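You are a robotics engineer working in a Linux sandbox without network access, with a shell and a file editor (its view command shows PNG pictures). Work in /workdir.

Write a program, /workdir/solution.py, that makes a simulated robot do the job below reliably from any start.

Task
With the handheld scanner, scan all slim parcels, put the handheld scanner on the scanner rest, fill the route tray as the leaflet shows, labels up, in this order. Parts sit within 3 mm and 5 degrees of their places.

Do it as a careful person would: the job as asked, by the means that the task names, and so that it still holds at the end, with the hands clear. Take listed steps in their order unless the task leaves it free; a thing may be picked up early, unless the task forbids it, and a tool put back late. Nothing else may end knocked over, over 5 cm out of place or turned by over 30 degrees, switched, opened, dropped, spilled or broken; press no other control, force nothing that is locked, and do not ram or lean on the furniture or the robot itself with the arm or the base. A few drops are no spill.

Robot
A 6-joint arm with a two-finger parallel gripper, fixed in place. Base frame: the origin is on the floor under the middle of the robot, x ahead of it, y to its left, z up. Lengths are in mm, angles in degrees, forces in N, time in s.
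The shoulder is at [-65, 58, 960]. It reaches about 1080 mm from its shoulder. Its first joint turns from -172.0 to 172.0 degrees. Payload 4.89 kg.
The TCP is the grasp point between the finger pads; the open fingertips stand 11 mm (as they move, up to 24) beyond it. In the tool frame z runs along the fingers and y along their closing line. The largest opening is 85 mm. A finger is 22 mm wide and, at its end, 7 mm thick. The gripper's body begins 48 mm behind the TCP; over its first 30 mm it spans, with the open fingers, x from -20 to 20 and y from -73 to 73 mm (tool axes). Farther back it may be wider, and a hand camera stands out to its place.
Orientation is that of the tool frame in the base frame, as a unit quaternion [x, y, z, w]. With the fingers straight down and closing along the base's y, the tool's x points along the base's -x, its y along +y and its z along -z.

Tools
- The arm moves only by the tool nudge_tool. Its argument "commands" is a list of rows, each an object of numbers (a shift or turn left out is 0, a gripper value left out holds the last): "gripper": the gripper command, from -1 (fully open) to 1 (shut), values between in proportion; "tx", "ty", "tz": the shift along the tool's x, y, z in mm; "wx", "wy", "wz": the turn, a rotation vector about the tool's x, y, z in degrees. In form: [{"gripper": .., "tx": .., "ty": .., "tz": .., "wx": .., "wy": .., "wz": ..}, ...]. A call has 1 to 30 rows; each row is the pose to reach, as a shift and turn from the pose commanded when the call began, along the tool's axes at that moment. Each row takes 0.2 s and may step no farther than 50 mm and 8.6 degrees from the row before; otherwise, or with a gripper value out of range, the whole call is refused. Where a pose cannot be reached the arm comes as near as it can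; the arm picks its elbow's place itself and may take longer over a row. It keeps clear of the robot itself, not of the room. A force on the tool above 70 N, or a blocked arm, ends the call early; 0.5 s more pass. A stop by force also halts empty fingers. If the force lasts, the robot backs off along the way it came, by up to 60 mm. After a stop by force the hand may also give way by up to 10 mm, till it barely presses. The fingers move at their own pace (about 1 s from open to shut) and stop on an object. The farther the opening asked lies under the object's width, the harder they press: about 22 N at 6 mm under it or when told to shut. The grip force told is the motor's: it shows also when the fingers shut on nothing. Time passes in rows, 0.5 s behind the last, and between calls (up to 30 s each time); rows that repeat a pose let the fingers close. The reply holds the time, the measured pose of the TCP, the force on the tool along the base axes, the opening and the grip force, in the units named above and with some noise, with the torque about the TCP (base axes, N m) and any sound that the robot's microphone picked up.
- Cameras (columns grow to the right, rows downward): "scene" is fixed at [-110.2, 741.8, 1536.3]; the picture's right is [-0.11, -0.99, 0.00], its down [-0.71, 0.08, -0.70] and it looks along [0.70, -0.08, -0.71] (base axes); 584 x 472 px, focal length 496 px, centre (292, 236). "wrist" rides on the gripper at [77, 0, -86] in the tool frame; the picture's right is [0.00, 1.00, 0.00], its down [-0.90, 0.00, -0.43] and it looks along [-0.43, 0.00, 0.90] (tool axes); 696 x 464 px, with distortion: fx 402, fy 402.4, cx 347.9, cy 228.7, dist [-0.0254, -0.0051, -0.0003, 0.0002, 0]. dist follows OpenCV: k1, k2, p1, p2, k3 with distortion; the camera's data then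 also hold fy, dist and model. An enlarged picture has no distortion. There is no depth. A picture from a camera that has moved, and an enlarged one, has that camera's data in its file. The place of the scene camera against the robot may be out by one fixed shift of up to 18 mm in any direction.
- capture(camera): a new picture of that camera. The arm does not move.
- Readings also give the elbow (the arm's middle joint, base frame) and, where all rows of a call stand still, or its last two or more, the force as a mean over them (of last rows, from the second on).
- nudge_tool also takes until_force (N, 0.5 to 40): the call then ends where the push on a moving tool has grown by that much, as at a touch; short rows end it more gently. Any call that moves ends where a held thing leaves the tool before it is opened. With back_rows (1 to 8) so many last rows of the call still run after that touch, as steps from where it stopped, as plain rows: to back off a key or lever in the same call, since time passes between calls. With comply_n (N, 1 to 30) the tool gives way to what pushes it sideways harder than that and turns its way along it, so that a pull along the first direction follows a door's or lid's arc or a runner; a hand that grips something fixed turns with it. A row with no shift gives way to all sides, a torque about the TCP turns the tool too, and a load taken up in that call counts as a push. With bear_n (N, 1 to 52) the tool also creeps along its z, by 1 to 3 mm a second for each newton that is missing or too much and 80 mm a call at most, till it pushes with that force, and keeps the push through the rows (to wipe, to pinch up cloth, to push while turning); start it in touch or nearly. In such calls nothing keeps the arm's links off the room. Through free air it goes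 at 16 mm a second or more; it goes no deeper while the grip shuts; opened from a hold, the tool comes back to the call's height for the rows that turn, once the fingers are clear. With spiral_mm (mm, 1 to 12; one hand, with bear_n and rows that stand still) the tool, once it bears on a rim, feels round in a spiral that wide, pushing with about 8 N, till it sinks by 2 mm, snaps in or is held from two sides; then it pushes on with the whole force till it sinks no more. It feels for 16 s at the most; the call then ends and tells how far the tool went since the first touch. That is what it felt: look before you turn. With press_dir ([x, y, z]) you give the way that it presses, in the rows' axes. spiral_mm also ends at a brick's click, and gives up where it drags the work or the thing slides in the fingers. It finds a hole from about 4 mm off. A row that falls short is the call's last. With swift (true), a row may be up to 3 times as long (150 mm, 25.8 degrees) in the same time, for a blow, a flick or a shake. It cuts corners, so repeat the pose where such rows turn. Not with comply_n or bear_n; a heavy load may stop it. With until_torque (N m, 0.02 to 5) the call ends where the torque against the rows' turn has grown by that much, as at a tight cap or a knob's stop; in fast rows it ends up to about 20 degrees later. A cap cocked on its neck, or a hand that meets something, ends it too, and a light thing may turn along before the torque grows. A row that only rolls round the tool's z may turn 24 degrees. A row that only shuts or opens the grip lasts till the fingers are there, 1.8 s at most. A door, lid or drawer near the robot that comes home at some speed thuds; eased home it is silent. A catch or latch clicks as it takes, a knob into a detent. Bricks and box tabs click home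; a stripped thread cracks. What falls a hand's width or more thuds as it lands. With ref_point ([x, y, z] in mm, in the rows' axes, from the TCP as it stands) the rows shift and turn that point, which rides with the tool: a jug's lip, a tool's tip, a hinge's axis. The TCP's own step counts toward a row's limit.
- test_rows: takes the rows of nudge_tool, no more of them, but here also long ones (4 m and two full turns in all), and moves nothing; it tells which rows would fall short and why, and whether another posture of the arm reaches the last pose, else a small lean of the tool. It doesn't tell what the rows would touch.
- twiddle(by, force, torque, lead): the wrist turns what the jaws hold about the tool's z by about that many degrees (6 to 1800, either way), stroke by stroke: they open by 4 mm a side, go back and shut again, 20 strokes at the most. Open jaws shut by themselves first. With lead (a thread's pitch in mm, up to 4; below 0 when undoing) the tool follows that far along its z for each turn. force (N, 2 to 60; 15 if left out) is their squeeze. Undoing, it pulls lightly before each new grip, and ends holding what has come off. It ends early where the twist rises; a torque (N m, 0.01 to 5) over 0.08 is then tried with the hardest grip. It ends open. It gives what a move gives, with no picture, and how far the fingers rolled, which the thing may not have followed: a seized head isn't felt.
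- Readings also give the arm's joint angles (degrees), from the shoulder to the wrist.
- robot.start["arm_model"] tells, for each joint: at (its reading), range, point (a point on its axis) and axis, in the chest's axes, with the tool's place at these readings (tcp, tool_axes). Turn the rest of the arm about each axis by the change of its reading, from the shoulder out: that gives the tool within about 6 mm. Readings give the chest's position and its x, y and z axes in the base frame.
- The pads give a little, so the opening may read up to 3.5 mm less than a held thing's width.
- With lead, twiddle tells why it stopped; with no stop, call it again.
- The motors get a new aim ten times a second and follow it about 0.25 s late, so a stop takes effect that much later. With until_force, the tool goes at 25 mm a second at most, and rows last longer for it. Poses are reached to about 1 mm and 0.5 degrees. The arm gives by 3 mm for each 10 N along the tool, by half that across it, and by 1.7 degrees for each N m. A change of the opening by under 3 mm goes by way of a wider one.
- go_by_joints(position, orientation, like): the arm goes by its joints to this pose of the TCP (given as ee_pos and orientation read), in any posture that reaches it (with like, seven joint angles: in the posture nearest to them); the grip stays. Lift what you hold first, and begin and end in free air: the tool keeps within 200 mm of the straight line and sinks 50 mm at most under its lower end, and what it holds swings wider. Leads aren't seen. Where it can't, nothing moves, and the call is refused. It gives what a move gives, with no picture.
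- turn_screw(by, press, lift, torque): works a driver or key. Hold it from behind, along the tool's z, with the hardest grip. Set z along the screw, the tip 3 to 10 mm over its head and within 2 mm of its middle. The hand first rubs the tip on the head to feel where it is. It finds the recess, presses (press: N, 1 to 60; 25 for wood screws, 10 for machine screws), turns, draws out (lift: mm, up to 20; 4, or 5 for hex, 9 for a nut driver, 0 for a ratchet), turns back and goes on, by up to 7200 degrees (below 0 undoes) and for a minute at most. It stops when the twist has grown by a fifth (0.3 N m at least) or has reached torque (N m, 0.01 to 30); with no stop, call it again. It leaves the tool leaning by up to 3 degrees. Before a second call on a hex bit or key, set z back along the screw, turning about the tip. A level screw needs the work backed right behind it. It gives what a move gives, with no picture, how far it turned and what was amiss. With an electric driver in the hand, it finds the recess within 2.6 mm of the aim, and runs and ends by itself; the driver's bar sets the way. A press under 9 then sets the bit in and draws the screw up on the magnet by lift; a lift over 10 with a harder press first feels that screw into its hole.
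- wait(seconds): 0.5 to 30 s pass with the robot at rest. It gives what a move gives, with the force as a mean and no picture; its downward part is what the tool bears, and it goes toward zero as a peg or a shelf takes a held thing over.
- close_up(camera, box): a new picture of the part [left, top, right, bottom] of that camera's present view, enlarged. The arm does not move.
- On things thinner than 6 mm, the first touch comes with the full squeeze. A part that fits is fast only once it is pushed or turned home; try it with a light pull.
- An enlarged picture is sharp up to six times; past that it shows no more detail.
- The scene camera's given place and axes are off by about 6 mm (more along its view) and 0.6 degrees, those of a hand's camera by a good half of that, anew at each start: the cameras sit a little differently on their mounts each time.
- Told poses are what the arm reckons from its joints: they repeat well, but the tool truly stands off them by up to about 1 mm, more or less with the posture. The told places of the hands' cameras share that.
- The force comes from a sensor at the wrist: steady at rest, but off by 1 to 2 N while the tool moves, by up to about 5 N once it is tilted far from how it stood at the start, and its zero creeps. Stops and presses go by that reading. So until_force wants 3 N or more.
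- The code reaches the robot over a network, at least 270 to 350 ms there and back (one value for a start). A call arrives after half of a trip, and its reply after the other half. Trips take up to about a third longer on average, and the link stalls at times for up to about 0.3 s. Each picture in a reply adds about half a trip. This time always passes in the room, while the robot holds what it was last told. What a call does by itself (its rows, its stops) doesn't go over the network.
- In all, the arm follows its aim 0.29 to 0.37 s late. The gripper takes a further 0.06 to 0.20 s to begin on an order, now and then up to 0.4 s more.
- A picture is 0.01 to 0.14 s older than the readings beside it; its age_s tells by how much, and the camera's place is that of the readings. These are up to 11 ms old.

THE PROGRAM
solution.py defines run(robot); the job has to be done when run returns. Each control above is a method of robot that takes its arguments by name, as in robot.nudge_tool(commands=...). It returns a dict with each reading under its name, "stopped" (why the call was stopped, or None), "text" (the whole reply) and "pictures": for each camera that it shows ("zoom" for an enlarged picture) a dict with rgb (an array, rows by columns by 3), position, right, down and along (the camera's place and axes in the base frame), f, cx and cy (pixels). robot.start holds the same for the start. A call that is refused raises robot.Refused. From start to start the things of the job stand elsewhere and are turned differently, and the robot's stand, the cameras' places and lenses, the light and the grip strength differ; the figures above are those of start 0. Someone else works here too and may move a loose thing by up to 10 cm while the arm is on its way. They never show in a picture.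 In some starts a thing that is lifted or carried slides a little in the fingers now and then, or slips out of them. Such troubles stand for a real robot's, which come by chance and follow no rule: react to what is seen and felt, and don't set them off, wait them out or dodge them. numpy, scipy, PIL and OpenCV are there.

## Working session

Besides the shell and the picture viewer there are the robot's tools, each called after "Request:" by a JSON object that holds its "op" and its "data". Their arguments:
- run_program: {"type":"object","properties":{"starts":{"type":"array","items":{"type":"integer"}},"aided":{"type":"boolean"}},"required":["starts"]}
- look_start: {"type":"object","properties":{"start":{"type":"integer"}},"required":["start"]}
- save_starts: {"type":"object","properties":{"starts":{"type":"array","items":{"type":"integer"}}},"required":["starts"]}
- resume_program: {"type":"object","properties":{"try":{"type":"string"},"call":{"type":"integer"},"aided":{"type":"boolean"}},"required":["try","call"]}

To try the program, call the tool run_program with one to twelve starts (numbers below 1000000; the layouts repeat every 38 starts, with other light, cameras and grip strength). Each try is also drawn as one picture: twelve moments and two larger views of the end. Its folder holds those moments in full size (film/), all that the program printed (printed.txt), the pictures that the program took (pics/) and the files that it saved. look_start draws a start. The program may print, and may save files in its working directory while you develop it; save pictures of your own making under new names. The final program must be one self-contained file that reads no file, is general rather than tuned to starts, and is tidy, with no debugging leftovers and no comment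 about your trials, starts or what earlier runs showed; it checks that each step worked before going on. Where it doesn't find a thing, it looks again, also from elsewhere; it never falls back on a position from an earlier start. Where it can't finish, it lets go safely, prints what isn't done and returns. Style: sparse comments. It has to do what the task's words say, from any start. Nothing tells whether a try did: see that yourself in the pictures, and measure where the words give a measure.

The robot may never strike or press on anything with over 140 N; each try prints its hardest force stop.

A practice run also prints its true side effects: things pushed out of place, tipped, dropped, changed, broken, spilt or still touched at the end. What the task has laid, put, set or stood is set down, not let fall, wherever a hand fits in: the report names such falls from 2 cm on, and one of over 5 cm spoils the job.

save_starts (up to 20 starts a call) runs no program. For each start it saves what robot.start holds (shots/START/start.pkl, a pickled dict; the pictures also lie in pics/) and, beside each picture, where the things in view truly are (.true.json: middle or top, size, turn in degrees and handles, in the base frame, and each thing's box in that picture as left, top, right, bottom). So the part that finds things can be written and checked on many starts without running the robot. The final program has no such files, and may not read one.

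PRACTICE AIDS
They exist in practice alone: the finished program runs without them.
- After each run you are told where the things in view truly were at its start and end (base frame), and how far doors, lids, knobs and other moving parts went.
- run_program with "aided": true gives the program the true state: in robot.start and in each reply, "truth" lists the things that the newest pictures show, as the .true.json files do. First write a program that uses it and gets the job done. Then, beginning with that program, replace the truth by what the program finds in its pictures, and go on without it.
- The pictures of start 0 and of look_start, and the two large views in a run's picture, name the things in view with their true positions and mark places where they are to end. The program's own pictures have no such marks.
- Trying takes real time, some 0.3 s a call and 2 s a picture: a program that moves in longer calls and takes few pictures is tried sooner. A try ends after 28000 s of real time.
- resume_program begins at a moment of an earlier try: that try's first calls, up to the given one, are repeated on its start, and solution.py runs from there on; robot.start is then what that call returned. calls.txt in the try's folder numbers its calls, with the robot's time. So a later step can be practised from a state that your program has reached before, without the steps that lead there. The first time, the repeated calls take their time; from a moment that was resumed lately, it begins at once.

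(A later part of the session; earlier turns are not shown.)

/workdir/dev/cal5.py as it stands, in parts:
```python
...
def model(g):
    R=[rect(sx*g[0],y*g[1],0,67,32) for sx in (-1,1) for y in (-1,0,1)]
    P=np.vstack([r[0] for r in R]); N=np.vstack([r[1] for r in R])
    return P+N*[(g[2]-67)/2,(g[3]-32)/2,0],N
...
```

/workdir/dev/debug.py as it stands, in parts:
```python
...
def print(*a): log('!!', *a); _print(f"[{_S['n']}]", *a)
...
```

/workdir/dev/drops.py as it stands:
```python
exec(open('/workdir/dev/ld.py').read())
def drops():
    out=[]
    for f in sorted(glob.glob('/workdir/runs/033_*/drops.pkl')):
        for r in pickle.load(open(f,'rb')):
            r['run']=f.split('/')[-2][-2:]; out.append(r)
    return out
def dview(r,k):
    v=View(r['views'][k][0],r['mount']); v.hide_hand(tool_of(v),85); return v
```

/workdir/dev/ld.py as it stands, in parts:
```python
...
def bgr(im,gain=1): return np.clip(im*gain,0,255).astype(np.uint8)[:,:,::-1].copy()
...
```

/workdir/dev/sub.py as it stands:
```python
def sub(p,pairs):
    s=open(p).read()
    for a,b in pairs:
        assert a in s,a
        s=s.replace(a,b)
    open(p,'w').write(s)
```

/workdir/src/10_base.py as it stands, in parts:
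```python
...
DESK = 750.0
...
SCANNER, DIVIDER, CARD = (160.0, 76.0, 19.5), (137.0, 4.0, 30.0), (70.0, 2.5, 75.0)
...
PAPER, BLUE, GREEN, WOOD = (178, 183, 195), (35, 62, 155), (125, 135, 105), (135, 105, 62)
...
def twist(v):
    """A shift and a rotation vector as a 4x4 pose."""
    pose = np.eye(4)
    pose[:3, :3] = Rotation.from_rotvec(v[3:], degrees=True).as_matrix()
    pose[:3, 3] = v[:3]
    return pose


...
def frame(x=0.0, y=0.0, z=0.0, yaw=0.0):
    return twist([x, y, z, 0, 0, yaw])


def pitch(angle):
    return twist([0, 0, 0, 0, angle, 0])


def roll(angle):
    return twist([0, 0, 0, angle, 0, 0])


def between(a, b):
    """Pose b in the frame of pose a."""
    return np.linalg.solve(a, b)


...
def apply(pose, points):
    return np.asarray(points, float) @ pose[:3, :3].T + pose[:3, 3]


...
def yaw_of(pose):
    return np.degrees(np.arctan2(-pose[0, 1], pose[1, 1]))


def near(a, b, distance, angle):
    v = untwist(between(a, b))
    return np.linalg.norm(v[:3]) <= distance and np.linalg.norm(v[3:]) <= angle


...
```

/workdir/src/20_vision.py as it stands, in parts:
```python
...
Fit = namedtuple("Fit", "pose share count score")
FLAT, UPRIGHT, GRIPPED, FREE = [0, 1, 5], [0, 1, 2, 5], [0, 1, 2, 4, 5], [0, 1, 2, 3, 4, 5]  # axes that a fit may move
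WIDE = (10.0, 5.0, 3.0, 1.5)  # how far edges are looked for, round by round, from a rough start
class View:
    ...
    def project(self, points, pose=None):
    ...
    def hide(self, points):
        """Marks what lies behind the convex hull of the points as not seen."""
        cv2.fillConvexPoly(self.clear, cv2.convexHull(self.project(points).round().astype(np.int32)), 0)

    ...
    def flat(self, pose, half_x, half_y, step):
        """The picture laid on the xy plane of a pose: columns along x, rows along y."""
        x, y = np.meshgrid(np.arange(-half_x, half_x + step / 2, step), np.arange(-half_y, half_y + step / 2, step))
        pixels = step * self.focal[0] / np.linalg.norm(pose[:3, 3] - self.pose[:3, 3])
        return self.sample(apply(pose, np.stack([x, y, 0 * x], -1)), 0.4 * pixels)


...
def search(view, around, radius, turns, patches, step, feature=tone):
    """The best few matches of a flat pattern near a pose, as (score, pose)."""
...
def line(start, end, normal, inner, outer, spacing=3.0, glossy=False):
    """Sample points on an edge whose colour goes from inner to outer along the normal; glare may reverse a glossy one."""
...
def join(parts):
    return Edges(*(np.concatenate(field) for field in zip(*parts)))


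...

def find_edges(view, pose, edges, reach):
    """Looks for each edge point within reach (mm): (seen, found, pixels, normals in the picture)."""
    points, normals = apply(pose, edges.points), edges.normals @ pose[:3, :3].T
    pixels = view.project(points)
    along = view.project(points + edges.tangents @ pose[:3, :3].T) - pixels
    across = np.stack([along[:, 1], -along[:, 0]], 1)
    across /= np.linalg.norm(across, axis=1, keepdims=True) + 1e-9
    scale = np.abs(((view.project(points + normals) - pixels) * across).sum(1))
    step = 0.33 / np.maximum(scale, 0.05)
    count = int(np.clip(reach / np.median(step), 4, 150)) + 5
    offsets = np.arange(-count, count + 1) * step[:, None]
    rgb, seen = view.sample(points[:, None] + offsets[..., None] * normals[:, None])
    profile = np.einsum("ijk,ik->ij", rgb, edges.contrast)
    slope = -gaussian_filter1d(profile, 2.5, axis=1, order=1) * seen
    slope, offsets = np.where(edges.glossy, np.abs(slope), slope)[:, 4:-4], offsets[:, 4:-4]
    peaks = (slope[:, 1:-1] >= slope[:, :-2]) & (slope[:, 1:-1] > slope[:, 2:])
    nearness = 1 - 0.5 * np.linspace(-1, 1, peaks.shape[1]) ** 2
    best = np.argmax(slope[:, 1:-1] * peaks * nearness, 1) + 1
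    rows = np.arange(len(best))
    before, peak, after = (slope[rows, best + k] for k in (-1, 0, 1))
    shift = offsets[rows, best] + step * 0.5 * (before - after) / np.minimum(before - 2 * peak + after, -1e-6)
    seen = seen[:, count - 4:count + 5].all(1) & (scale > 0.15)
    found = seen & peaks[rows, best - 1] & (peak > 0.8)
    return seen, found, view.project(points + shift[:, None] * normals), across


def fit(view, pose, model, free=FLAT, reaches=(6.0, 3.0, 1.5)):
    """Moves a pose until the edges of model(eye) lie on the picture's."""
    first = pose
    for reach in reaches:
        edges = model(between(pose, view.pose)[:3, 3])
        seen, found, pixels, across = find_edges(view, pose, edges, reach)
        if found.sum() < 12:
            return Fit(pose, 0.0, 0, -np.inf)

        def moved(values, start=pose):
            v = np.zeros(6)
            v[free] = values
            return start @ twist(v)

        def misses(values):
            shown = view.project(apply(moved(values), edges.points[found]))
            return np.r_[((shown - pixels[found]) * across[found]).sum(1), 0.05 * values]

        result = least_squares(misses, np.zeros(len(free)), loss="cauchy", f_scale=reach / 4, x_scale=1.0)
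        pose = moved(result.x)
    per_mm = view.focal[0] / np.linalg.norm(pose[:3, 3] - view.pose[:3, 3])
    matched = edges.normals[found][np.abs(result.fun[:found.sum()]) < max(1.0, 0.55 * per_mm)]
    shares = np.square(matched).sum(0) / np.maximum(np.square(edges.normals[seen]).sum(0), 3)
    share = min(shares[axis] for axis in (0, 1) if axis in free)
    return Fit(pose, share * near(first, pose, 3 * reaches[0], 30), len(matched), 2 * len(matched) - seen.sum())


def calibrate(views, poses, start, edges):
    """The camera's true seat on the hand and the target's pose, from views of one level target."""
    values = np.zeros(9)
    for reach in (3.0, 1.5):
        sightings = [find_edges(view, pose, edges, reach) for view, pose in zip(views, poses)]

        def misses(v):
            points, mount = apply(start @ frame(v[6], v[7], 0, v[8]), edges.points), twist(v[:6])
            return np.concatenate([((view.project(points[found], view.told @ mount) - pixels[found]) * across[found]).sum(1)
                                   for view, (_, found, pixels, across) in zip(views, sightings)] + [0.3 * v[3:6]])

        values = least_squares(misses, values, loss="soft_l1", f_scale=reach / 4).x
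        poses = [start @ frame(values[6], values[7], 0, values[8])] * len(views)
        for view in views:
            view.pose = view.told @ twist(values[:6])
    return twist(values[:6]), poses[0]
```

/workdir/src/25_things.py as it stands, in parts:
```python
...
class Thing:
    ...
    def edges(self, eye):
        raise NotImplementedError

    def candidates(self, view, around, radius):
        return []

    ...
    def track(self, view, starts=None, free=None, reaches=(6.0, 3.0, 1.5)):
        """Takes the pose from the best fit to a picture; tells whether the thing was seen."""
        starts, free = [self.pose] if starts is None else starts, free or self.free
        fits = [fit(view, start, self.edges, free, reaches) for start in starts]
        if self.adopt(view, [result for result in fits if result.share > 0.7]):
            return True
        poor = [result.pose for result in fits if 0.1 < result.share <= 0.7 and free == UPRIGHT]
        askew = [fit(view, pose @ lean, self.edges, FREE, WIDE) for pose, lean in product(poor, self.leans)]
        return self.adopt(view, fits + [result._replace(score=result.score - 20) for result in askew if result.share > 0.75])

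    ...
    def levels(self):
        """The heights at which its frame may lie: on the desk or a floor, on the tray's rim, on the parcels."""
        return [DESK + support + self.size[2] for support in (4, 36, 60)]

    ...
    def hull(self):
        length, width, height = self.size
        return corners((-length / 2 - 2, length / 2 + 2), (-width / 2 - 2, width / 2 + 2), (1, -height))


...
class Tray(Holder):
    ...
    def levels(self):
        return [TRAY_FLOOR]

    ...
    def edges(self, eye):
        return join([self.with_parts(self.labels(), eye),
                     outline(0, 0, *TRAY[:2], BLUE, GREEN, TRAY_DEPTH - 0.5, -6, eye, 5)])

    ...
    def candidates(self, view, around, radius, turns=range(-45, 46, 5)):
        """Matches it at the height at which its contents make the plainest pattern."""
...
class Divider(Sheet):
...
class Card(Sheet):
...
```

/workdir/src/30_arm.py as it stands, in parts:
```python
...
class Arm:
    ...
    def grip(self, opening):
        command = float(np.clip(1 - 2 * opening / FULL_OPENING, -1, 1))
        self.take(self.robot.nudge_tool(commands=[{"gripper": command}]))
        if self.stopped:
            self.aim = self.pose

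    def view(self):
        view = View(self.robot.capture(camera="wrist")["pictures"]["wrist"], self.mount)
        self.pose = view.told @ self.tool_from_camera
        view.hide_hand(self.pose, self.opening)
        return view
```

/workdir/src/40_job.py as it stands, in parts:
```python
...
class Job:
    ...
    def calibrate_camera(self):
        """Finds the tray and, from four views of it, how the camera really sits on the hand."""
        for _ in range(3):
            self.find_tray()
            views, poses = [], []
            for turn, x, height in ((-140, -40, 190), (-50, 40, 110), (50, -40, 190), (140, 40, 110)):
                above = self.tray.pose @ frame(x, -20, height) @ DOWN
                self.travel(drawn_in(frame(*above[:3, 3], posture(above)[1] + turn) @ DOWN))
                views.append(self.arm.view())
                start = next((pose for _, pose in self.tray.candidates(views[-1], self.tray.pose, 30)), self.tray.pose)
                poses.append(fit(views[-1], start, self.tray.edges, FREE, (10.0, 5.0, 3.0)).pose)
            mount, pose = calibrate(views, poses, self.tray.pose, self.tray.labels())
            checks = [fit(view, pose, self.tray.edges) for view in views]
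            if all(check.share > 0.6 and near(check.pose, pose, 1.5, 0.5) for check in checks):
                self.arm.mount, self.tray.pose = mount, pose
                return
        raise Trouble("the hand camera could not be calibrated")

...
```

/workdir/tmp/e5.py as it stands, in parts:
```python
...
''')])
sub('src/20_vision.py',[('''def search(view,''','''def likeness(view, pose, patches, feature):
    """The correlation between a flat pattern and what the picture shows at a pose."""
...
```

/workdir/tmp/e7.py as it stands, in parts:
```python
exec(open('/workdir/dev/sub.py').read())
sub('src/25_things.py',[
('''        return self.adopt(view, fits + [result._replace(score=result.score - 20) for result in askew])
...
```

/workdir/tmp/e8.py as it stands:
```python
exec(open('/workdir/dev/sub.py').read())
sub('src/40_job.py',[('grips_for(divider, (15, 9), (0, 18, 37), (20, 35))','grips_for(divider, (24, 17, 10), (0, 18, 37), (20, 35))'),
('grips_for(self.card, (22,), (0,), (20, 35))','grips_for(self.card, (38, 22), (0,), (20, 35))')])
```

View /workdir/tmp/m.png

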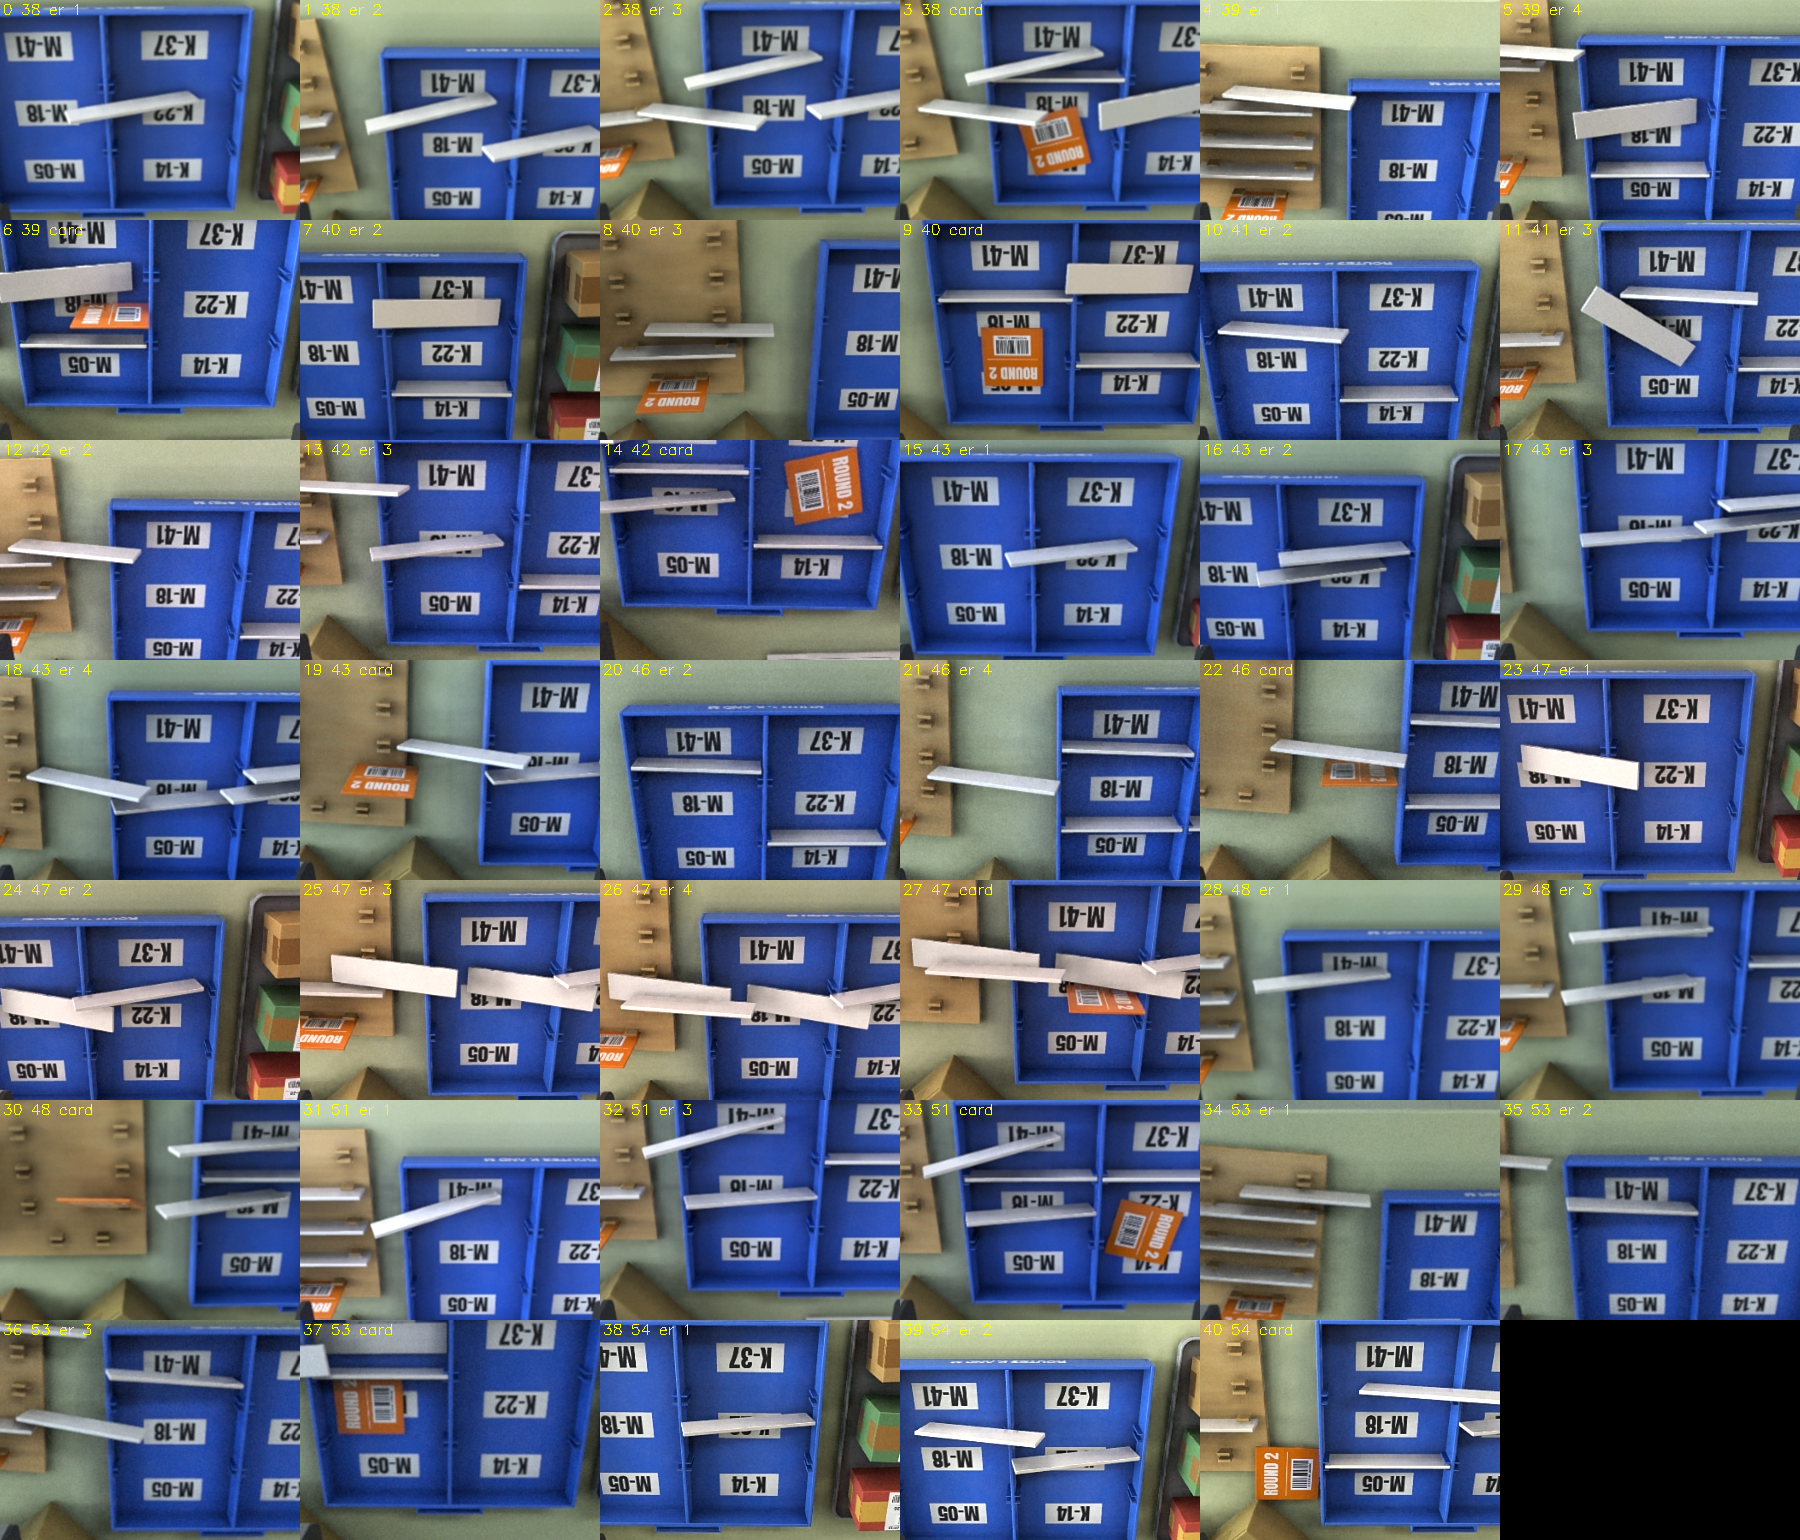

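```bash
cd /workdir && cat >> dev/drops.py <<'E'
def truth_of(r,k=-1):
    "the true record of the dropped thing: the one that the others do not account for"
    key='card' if 'card' in r['name'] else 'divider'
    T=[t for t in r['views'][k][1] if key in t['name']]
    if key=='card': return T[0] if T else None
    old=[t for q in R if q['run']==r['run'] and q is not r and R.index(q)<R.index(r) and 'div' in q['name'] for t in [q.get('truth')] if t]
    known=[apply(p,[0,0,-15]) for n,(p,h) in r['others'].items() if 'div' in n and n!=r['name'] and p[2,3]>700]+[np.array(t['centre']) for t in old]
    T=[t for t in T if all(np.linalg.norm(np.array(t['centre'])-k)>4 for k in known)] or T
    return min(T,key=lambda t:np.linalg.norm(np.array(t['centre'][:2])-r['guess'][:2,3]))
class L(list):
    def index(s,x): return [i for i,y in enumerate(s) if y is x][0]
R=L(drops())
for r in R: r['truth']=truth_of(r)
def hidden(r,k):
    "a view with the other sheets hidden, also those dropped earlier"
    v=dview(r,k); key='card' if 'card' in r['name'] else 'divider'
    if key=='divider':
        for n,(p,h) in r['others'].items():
            if 'div' in n and n!=r['name'] and p[2,3]>700: v.hide(apply(p,Divider('d',DIVIDER).hull()))
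    return v
def sheet_of(r):
    th=Card('route card',CARD) if 'card' in r['name'] else Divider('divider',DIVIDER); th.pose=r['guess']; return th
E
cat > tmp/a.py <<'E'
exec(open('/workdir/dev/drops.py').read())
for i,r in enumerate(R):
    t=r['truth']; v=hidden(r,0); th=sheet_of(r); T=r['tray']; x,y=between(T,th.pose)[:2,3]; t0=time.time()
    c=[(s,p) for lv in th.levels() for s,p in th.candidates(v,T@frame(x,min(y,35),lv-756),125)]
    u=v.project(np.array(t['centre']))
    d=[(round(float(s),2),int(np.linalg.norm(v.project(p[:3,3])-u))) for s,p in c]
    t1=[truth_of(r,k) for k in (0,2)]
    print(i,r['name'][-4:],t['centre'],t['size'],'tilt',t['tilt'],t['foot_top_z'],'moved' if t1[0] and np.abs(np.subtract(t1[0]['centre'],t1[1]['centre'])).max()>1 else '','drift',np.round(between(frame(*r['guess'][:3,3],yaw_of(T)),frame(*t['centre']))[:2,3]),len(c),[e for e in d if e[1]<45][:3])
E
python3 tmp/a.py | sed 's/\.0//g'
```

```text
0 er 1 [592, 586, 793] [137, 4, 30] tilt 19 [756, 829]  drift [ 19. -11.] 3 [(0.77, 16), (0.76, 5), (0.76, 9)]
1 er 2 [648, 471, 789] [137, 4, 30] tilt 16 [756, 821]  drift [21. -2.] 3 [(0.82, 5), (0.84, 5), (0.84, 9)]
2 er 3 [718, 460, 800] [137, 4, 30] tilt 23 [760, 841]  drift [52. -4.] 4 [(0.8, 6)]
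3 card [709, 554, 757] [70, 3, 75] tilt 90 [756, 759]  drift [-6. 47.] 4 [(0.84, 27), (0.83, 25), (0.78, 28)]
4 er 1 [647, 247, 788] [137, 4, 30] tilt 12 [759, 817]  drift [ 64. -19.] 0 []
5 er 4 [626, 388, 775] [137, 4, 30] tilt 90 [756, 794]  drift [15. 10.] 1 []
6 card [617, 444, 791] [70, 3, 75] tilt 90 [756, 826]  drift [ 39. -22.] 3 [(0.95, 11), (0.92, 10), (0.9, 10)]
7 er 2 [545, 444, 774] [137, 4, 30] tilt 91 [756, 793]  drift [ 13. -21.] 3 [(0.89, 13), (0.85, 16), (0.82, 20)]
8 er 3 [781, 226, 774] [137, 4, 30] tilt 0 [759, 789]  drift [45. -1.] 3 [(0.84, 5), (0.81, 6), (0.81, 9)]
9 card [703, 414, 757] [70, 3, 75] tilt 90 [756, 759]  drift [44. 41.] 6 [(0.9, 26), (0.82, 26), (0.85, 26)]
10 er 2 [626, 434, 787] [137, 4, 30] tilt 14 [756, 819]  drift [72. -4.] 3 [(0.93, 6), (0.85, 7), (0.78, 7)]
11 er 3 [689, 425, 777] [137, 4, 30] tilt 83 [756, 798]  drift [ 9. -3.] 5 [(0.8, 13), (0.78, 18), (0.75, 22)]
12 er 2 [693, 325, 792] [137, 4, 30] tilt 15 [759, 824]  drift [79. -6.] 0 []
13 er 3 [677, 438, 787] [137, 4, 30] tilt 14 [756, 819]  drift [14. -8.] 3 []
14 card [561, 555, 757] [70, 3, 75] tilt 90 [756, 759]  drift [-78. -65.] 6 [(0.89, 28), (0.85, 33), (0.84, 27)]
15 er 1 [618, 350, 790] [137, 4, 30] tilt 16 [756, 823]  drift [-22.  -5.] 0 []
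16 er 2 [588, 355, 786] [137, 4, 30] tilt 13 [756, 816]  drift [ 7. -2.] 4 [(0.83, 5), (0.78, 6), (0.77, 38)]
17 er 3 [708, 273, 786] [137, 4, 30] tilt 13 [756, 816]  drift [  4. -22.] 5 [(0.84, 9), (0.81, 13), (0.79, 13)]
18 er 4 [753, 187, 792] [137, 4, 30] tilt 24 [750, 834]  drift [69.  7.] 2 [(0.75, 6)]
19 card [828, 144, 797] [70, 3, 75] tilt 2 [759, 834]  drift [71.  1.] 3 [(0.95, 15), (0.91, 16), (0.86, 14)]
20 er 2 [598, 454, 771] [137, 4, 30] tilt 0 [756, 786]  drift [57. -4.] 3 [(0.89, 4), (0.8, 4), (0.78, 9)]
21 er 4 [712, 367, 788] [137, 4, 30] tilt 12 [759, 816]  drift [60.  4.] 5 [(0.82, 6), (0.75, 9)]
22 card [716, 397, 785] [70, 3, 75] tilt 90 [750, 820]  drift [-8. -3.] 3 [(0.95, 11), (0.92, 11), (0.86, 12)]
23 er 1 [598, 506, 778] [137, 4, 30] tilt 91 [756, 800]  drift [78. -7.] 1 [(0.77, 11)]
24 er 2 [522, 561, 787] [137, 4, 30] tilt 14 [756, 818]  drift [13. -2.] 1 []
25 er 3 [682, 386, 782] [137, 4, 30] tilt 89 [766, 797]  drift [ 60. -21.] 2 []
26 er 4 [672, 403, 803] [137, 4, 30] tilt 11 [775, 831]  drift [64.  4.] 3 [(0.8, 7), (0.78, 7), (0.75, 11)]
27 card [625, 509, 791] [70, 3, 75] tilt 90 [756, 826]  drift [-55.   3.] 3 [(0.95, 13), (0.95, 12), (0.9, 12)]
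28 er 1 [675, 416, 790] [137, 4, 30] tilt 17 [756, 825]  drift [ 30. -19.] 3 [(0.8, 5), (0.83, 5), (0.79, 9)]
29 er 3 [727, 444, 793] [137, 4, 30] tilt 20 [756, 831]  drift [ 22. -10.] 3 []
30 card [805, 352, 799] [70, 3, 75] tilt 27 [759, 839]  drift [ 48. -18.] 3 [(0.9, 7), (0.88, 6), (0.83, 3)]
31 er 1 [612, 347, 791] [137, 4, 30] tilt 18 [756, 826]  drift [17. -5.] 3 [(0.81, 5), (0.84, 5), (0.81, 8)]
32 er 3 [638, 419, 786] [137, 4, 30] tilt 13 [756, 815]  drift [  1. -17.] 5 [(0.87, 6), (0.81, 8), (0.81, 7)]
33 card [580, 540, 757] [70, 3, 75] tilt 90 [756, 759]  drift [-107.   38.] 6 [(0.89, 22), (0.85, 30), (0.82, 22)]
34 er 1 [761, 259, 774] [137, 4, 30] tilt 0 [759, 789]  drift [ 49. -16.] 3 [(0.85, 3), (0.85, 4), (0.82, 5)]
35 er 2 [694, 406, 786] [137, 4, 30] tilt 13 [756, 816]  drift [20. -9.] 3 [(0.88, 5), (0.86, 5), (0.81, 4)]
36 er 3 [792, 365, 794] [137, 4, 30] tilt 17 [759, 829]  drift [ 72. -14.] 6 []
37 card [756, 440, 757] [70, 3, 75] tilt 90 [756, 759]  drift [ 92. -23.] 4 [(0.88, 27), (0.75, 32), (0.82, 27)]
38 er 1 [498, 482, 786] [137, 4, 30] tilt 13 [756, 815]  drift [  1. -13.] 3 [(0.78, 6), (0.76, 5)]
39 er 2 [541, 383, 792] [137, 4, 30] tilt 18 [756, 827]  drift [74. -4.] 4 [(0.94, 9), (0.86, 13), (0.78, 11)]
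40 card [725, 339, 757] [70, 3, 75] tilt 81 [750, 764]  drift [73. 62.] 7 [(0.89, 24), (0.82, 26), (0.75, 30)]
```

```bash
cd /workdir && python3 - <<'E'
exec(open('dev/sub.py').read())
s=open('src/20_vision.py').read()
a=s.index('def fit(view'); b=s.index('def calibrate(')
new='''def fit(views, pose, model, free=FLAT, reaches=(6.0, 3.0, 1.5)):
    """Moves a pose until the edges of model(eye) lie on those of the pictures."""
    first = pose
    for reach in reaches:
        models = [model(between(pose, view.pose)[:3, 3]) for view in views]
        sightings = [find_edges(view, pose, edges, reach) for view, edges in zip(views, models)]
        seen, found, pixels, across = map(np.concatenate, zip(*sightings))
        if found.sum() < 12:
            return Fit(pose, 0.0, 0, -np.inf)

        def moved(values, start=pose):
            v = np.zeros(6)
            v[free] = values
            return start @ twist(v)

        def misses(values):
            shown = np.concatenate([view.project(apply(moved(values), edges.points)) for view, edges in zip(views, models)])
            return np.r_[((shown - pixels) * across)[found].sum(1), 0.05 * values]

        result = least_squares(misses, np.zeros(len(free)), loss="cauchy", f_scale=reach / 4, x_scale=1.0)
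        pose = moved(result.x)
    per_mm = views[0].focal[0] / np.linalg.norm(pose[:3, 3] - views[0].pose[:3, 3])
    normals = join(models).normals
    matched = normals[found][np.abs(result.fun[:found.sum()]) < max(1.0, 0.55 * per_mm)]
    shares = np.square(matched).sum(0) / np.maximum(np.square(normals[seen]).sum(0), 3)
    share = min(shares[axis] for axis in (0, 1) if axis in free)
    return Fit(pose, share * near(first, pose, 3 * reaches[0], 30), len(matched), 2 * len(matched) - seen.sum())


'''
open('src/20_vision.py','w').write(s[:a]+new+s[b:])
sub('src/20_vision.py',[('''def find_edges(view''','''def silhouette(size, eye, inner, outer):
    """The edges of a box, hung below its frame, at which it ends as seen from an eye."""
    half = np.divide(size, 2)
    middle, parts = np.array([0, 0, -half[2]]), []
    for axis, a, b in product(range(3), (-1, 1), (-1, 1)):
        along, one, other = np.roll(np.eye(3), -axis, 0) * [[1], [a], [b]]
        centre = middle + half * (one + other)
        if ((eye - centre) @ one > 0) != ((eye - centre) @ other > 0):
            reach = along * half[axis] * 0.9
            parts.append(line(centre - reach, centre + reach, (one + other) / np.sqrt(2), inner, outer, glossy=True))
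    return join(parts)


def find_edges(view''')])
sub('src/25_things.py',[("fit(view, start, self.edges","fit([view], start, self.edges"),("fit(view, pose @ lean","fit([view], pose @ lean")])
sub('src/40_job.py',[("fit(views[-1], start","fit(views[-1:], start"),("fit(view, pose, self.tray.edges)","fit([view], pose, self.tray.edges)")])
E
cat > tmp/b.py <<'E'
exec(open('/workdir/dev/drops.py').read())
def cands(v,around):
    out=[]
    for w in (9,26):
        pat=[(0,0,157,w+15,BLUE),(0,0,137,w,PAPER)]
        out+=[(s,p,w) for s,p in search(v,around,160,np.arange(-90,90,4),pat,2.5,whiteness)]
    return out
for i,r in enumerate(R):
    if 'card' in r['name']: continue
    t=r['truth']; v=hidden(r,0); T=r['tray']; x,y=between(T,r['guess'])[:2,3]; t0=time.time()
    c=cands(v,T@frame(x,min(y,35),30))
    u=v.project(np.array(t['centre']))
    d=[(w,k%6,round(float(s),2),int(np.linalg.norm(v.project(p[:3,3])-u))) for k,(s,p,w) in enumerate(c)]
    print(i,t['tilt'],[e for e in d if e[3]<30],'other best',max([e[2] for e in d if e[3]>=30]),round(time.time()-t0,1))
E
python3 tmp/b.py
```

```text
0 19 [(9, 0, 0.66, 4), (26, 4, 0.55, 1)] other best 0.65 0.8
1 16 [(9, 0, 0.67, 4), (26, 2, 0.59, 5)] other best 0.72 0.7
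2 23 [(9, 2, 0.54, 5), (26, 0, 0.62, 1)] other best 0.72 0.7
4 12 [(9, 3, 0.58, 1), (26, 0, 0.78, 4)] other best 0.75 0.7
5 90 [(9, 3, 0.56, 10), (26, 0, 0.79, 4)] other best 0.74 0.7
7 91 [(9, 2, 0.56, 10), (26, 0, 0.79, 2)] other best 0.57 0.7
8 0 [(9, 0, 0.67, 2), (9, 3, 0.47, 27), (26, 0, 0.48, 3)] other best 0.54 0.7
10 14 [(9, 0, 0.65, 1), (26, 0, 0.65, 1)] other best 0.62 0.8
11 83 [(9, 4, 0.51, 13), (26, 0, 0.76, 8)] other best 0.78 0.8
12 15 [(9, 3, 0.57, 3), (26, 0, 0.65, 4)] other best 0.69 0.7
13 14 [(9, 3, 0.6, 4), (26, 1, 0.62, 5), (26, 4, 0.48, 21)] other best 0.81 0.8
15 16 [(9, 0, 0.62, 0), (26, 1, 0.61, 4), (26, 3, 0.54, 28)] other best 0.75 0.8
16 13 [(9, 0, 0.68, 2), (26, 0, 0.57, 2)] other best 0.56 0.8
17 13 [(9, 1, 0.59, 18), (9, 2, 0.59, 22), (26, 0, 0.55, 18)] other best 0.81 0.8
18 24 [(9, 2, 0.54, 7), (26, 0, 0.61, 7)] other best 0.58 0.8
20 0 [(9, 0, 0.73, 2), (26, 0, 0.53, 5)] other best 0.56 0.6
21 12 [(9, 2, 0.59, 3), (26, 0, 0.62, 1)] other best 0.82 0.6
23 91 [(9, 1, 0.51, 11), (26, 0, 0.76, 9)] other best 0.69 0.6
24 14 [(9, 1, 0.57, 0)] other best 0.68 0.6
25 89 [(9, 1, 0.54, 8), (26, 1, 0.75, 1)] other best 0.76 0.6
26 11 [(9, 1, 0.54, 5), (26, 1, 0.57, 20)] other best 0.7 0.6
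28 17 [(9, 1, 0.7, 4), (26, 4, 0.54, 2)] other best 0.72 0.6
29 20 [(9, 3, 0.63, 6), (26, 0, 0.55, 14), (26, 2, 0.54, 9)] other best 0.77 0.6
31 18 [(9, 2, 0.64, 4), (26, 0, 0.6, 4)] other best 0.76 0.6
32 13 [(9, 1, 0.69, 0), (26, 1, 0.53, 8), (26, 3, 0.49, 25)] other best 0.73 0.6
34 0 [(9, 0, 0.74, 1)] other best 0.64 0.6
35 13 [(9, 1, 0.68, 2), (26, 2, 0.53, 9)] other best 0.71 0.6
36 17 [(9, 4, 0.58, 9), (26, 0, 0.62, 8)] other best 0.81 0.6
38 13 [(9, 0, 0.63, 5), (26, 0, 0.68, 7), (26, 2, 0.53, 18)] other best 0.59 0.6
39 18 [(9, 0, 0.63, 1), (26, 1, 0.62, 2)] other best 0.72 0.5
```

```bash
cd /workdir && cat > tmp/b.py <<'E'
exec(open('/workdir/dev/drops.py').read())
K=[int(a) for a in sys.argv[1]]
def cands(v,around):
    pat=[(0,0,157,27,BLUE),(0,0,137,12,PAPER)]
    return [p for s,p in search(v,around,160,np.arange(-90,90,4),pat,2.5,whiteness) if s>0.45]
def stood(view,pose,size,heights,lean):
    eye=view.pose[:3,3]
    rays=apply(pose,[(-size[0]/2,0,0),(size[0]/2,0,0)])-eye
    a,b=eye+rays*((DESK+np.array(heights)-eye[2])/rays[:,2])[:,None]
    d=b-a
    return frame(*(a+b)/2,np.degrees(np.arctan2(d[1],d[0])))@pitch(-np.degrees(np.arctan2(d[2],np.hypot(*d[:2]))))@roll(lean)@frame(z=size[2]/2)
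for i,r in enumerate(R):
    if 'card' in r['name']: continue
    t=r['truth']; V=[hidden(r,k) for k in K]; v=V[0]; T=r['tray']; x,y=between(T,r['guess'])[:2,3]; t0=time.time()
    model=lambda eye: silhouette(DIVIDER,eye,PAPER,BLUE)
    res=[]
    for p in cands(v,T@frame(x,min(y,35),30)):
        if np.linalg.norm(v.project(p[:3,3])-v.project(np.array(t['centre'])))>30 and len(sys.argv)<3: continue
        for hs,lean in (((21,21),0),((23,57),0),((57,23),0),((8,8),90),((8,42),90),((42,8),90),((38,38),90)):
            f=fit(V,stood(v,p,DIVIDER,hs,lean),model,FREE,WIDE); res.append((f,hs,lean))
    res.sort(key=lambda e:-e[0].score*(e[0].share>0))
    out=''
    for f,hs,lean in res[:2]:
        e=apply(f.pose,[0,0,-15])-t['centre']
        out+=f" | {hs} {lean} sh {f.share:.2f} n {f.count} sc {f.score} e {np.round(e,1)} tilt {np.degrees(np.arccos(abs(f.pose[2,2]))):.0f}"
    good=sum(np.linalg.norm(apply(f.pose,[0,0,-15])-t['centre'])<3 for f,_,_ in res)
    print(i,int(t['tilt']),good,' '.join(out.split()),round(time.time()-t0,1))
E
python3 tmp/b.py 02
```

```text
0 19 2 | (23, 57) 0 sh 0.90 n 197 sc 182 e [-0.1 -1. -0.7] tilt 19 | (21, 21) 0 sh 0.48 n 129 sc 46 e [ 5.3 0.2 -12.7] tilt 6 0.7
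1 16 3 | (21, 21) 0 sh 0.94 n 201 sc 190 e [ 0.1 -0.9 -2.1] tilt 15 | (23, 57) 0 sh 0.94 n 201 sc 190 e [ 0.1 -0.9 -2.1] tilt 15 0.6
2 23 1 | (57, 23) 0 sh 0.81 n 175 sc 168 e [-0.1 -0.9 -1.5] tilt 23 | (23, 57) 0 sh 0.38 n 106 sc 21 e [ 3.4 8. -20.1] tilt 7 0.7
4 12 0 | (21, 21) 0 sh 0.98 n 179 sc 178 e [ 1.4 -0.6 -3.4] tilt 11 | (23, 57) 0 sh 0.98 n 179 sc 178 e [ 1.4 -0.6 -3.4] tilt 11 0.7
5 90 1 | (8, 8) 90 sh 0.98 n 210 sc 208 e [ 0.1 -0.9 -1. ] tilt 88 | (21, 21) 0 sh 0.50 n 119 sc 26 e [-10. -7.1 10.9] tilt 14 0.7
7 91 1 | (38, 38) 90 sh 1.00 n 212 sc 212 e [0.8 0.2 0.4] tilt 87 | (21, 21) 0 sh 0.56 n 123 sc 34 e [ 15. 7.8 -12.2] tilt 18 0.7
8 0 3 | (21, 21) 0 sh 0.99 n 210 sc 208 e [-0.4 0.5 -0.1] tilt 1 | (23, 57) 0 sh 0.99 n 210 sc 208 e [-0.4 0.5 -0.1] tilt 1 0.9
10 14 3 | (21, 21) 0 sh 1.00 n 212 sc 212 e [ 0.4 -0.2 -1.3] tilt 14 | (57, 23) 0 sh 1.00 n 212 sc 212 e [ 0.4 -0.2 -1.3] tilt 14 0.6
11 83 1 | (8, 42) 90 sh 0.61 n 132 sc 52 e [ 1.3 -0.3 0.7] tilt 86 | (23, 57) 0 sh 0.31 n 121 sc 30 e [ 11.5 -10.8 -6.9] tilt 10 0.6
12 15 0 | (21, 21) 0 sh 1.00 n 193 sc 193 e [ 1.3 -1.3 -2.7] tilt 15 | (57, 23) 0 sh 1.00 n 193 sc 193 e [ 1.3 -1.3 -2.7] tilt 15 0.7
13 14 3 | (21, 21) 0 sh 0.96 n 204 sc 196 e [ 0.5 -1.5 -1.7] tilt 14 | (23, 57) 0 sh 0.96 n 204 sc 196 e [ 0.5 -1.5 -1.7] tilt 14 0.6
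15 16 3 | (21, 21) 0 sh 0.99 n 210 sc 208 e [ 0.3 0.7 -1. ] tilt 17 | (23, 57) 0 sh 0.99 n 210 sc 208 e [ 0.3 0.7 -1. ] tilt 17 0.6
16 13 3 | (21, 21) 0 sh 1.00 n 212 sc 212 e [-0.1 0.5 -1. ] tilt 13 | (23, 57) 0 sh 1.00 n 212 sc 212 e [-0.1 0.5 -1. ] tilt 13 0.6
17 13 0 | (21, 21) 0 sh 0.35 n 158 sc 104 e [-14.4 17.6 -4. ] tilt 12 | (21, 21) 0 sh 0.35 n 148 sc 84 e [ 18.3 -19.7 6.5] tilt 12 1.1
18 24 1 | (57, 23) 0 sh 0.73 n 199 sc 186 e [-0.3 0.5 0.1] tilt 25 | (21, 21) 0 sh 0.42 n 179 sc 146 e [-5.8 6.1 4.9] tilt 21 0.6
20 0 2 | (23, 57) 0 sh 0.98 n 211 sc 210 e [-0. -0.9 -0.4] tilt 1 | (21, 21) 0 sh 0.94 n 209 sc 206 e [-0.1 -0.9 -0.4] tilt 1 0.6
21 12 3 | (21, 21) 0 sh 0.98 n 211 sc 210 e [ 0.2 -0.4 -0.5] tilt 12 | (23, 57) 0 sh 0.98 n 211 sc 210 e [ 0.2 -0.4 -0.5] tilt 12 0.6
23 91 0 | (8, 8) 90 sh 0.48 n 187 sc 162 e [-2.5 2.7 3.6] tilt 83 | (42, 8) 90 sh 0.48 n 187 sc 162 e [-2.5 2.7 3.6] tilt 83 0.6
24 14 3 | (21, 21) 0 sh 0.94 n 205 sc 198 e [ 0.2 0.5 -0.9] tilt 15 | (23, 57) 0 sh 0.94 n 205 sc 198 e [ 0.2 0.5 -0.9] tilt 15 0.6
25 89 2 | (8, 8) 90 sh 0.94 n 169 sc 166 e [ 0.3 -0.7 -0.2] tilt 85 | (8, 42) 90 sh 0.94 n 169 sc 166 e [ 0.3 -0.7 -0.2] tilt 85 0.7
26 11 0 | (21, 21) 0 sh 0.60 n 167 sc 122 e [ 16.1 8.3 -21.5] tilt 28 | (57, 23) 0 sh 0.60 n 154 sc 96 e [ 8.6 1.7 -1. ] tilt 32 0.6
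28 17 2 | (23, 57) 0 sh 0.69 n 189 sc 166 e [-0.5 0.1 1.4] tilt 17 | (57, 23) 0 sh 0.52 n 124 sc 36 e [-0.4 -6.1 14.3] tilt 15 0.7
29 20 2 | (23, 57) 0 sh 0.86 n 193 sc 185 e [-1. 0.4 1.8] tilt 20 | (21, 21) 0 sh 0.40 n 125 sc 43 e [ 5.8 -1. -7. ] tilt 6 0.7
31 18 2 | (23, 57) 0 sh 0.79 n 187 sc 176 e [-0.6 -0.3 -2.1] tilt 17 | (21, 21) 0 sh 0.46 n 135 sc 58 e [ 5.6 0.1 -11.7] tilt 6 0.6
32 13 3 | (23, 57) 0 sh 0.97 n 206 sc 200 e [-1. -0.7 -2.4] tilt 12 | (57, 23) 0 sh 0.97 n 206 sc 200 e [-1. -0.7 -2.4] tilt 12 1.1
34 0 3 | (21, 21) 0 sh 0.98 n 210 sc 208 e [-1.1 0.2 -0.1] tilt 0 | (23, 57) 0 sh 0.98 n 210 sc 208 e [-1.1 0.2 -0.1] tilt 0 0.6
35 13 2 | (23, 57) 0 sh 0.95 n 202 sc 192 e [-0.6 -0.2 0.2] tilt 13 | (57, 23) 0 sh 0.95 n 202 sc 192 e [-0.6 -0.3 0.2] tilt 13 0.6
36 17 0 | (57, 23) 0 sh 0.53 n 169 sc 144 e [-6.3 6.8 3.7] tilt 17 | (21, 21) 0 sh 0.00 n 167 sc 137 e [-8.2 8.5 5.6] tilt 13 0.6
38 13 3 | (21, 21) 0 sh 0.93 n 199 sc 186 e [ 1.6 -0.7 -0.7] tilt 13 | (23, 57) 0 sh 0.93 n 199 sc 186 e [ 1.6 -0.7 -0.7] tilt 13 0.6
39 18 1 | (57, 23) 0 sh 0.96 n 210 sc 208 e [ 0.7 -0.8 2.2] tilt 19 | (21, 21) 0 sh 0.56 n 150 sc 88 e [ 3. 3.9 -8.2] tilt 10 0.7
```

```bash
cd /workdir
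cat > tmp/a.py <<'E'
exec(open('/workdir/dev/drops.py').read())
ims=[]
for i in (9,14,37):
    r=R[i]; t=r['truth']; v=dview(r,2)
    rgb,_=v.flat(frame(t['centre'][0],t['centre'][1],758.7,t['yaw']),50,50,0.25); im=bgr(rgb[::-1])
    for k in range(-40,41,10):
        u=(k+50)*4; cv2.line(im,(u,0),(u,10),(0,255,0),1); cv2.line(im,(0,u),(10,u),(0,255,0),1)
    ims.append(im)
top=np.hstack(ims); ims=[]
for i in (6,22,27):
    r=R[i]; v=dview(r,1); u=v.project(np.array(r['truth']['centre'])).astype(int)
    x0=int(np.clip(u[0]-67,0,560)); y0=int(np.clip(u[1]-67,0,330))
    ims.append(cv2.resize(bgr(v.rgb)[y0:y0+134,x0:x0+134],(401,401),interpolation=cv2.INTER_CUBIC))
cv2.imwrite('tmp/m.png',np.vstack([top,np.hstack(ims)]))
E
python3 tmp/a.py
```

```text
(no output)
```

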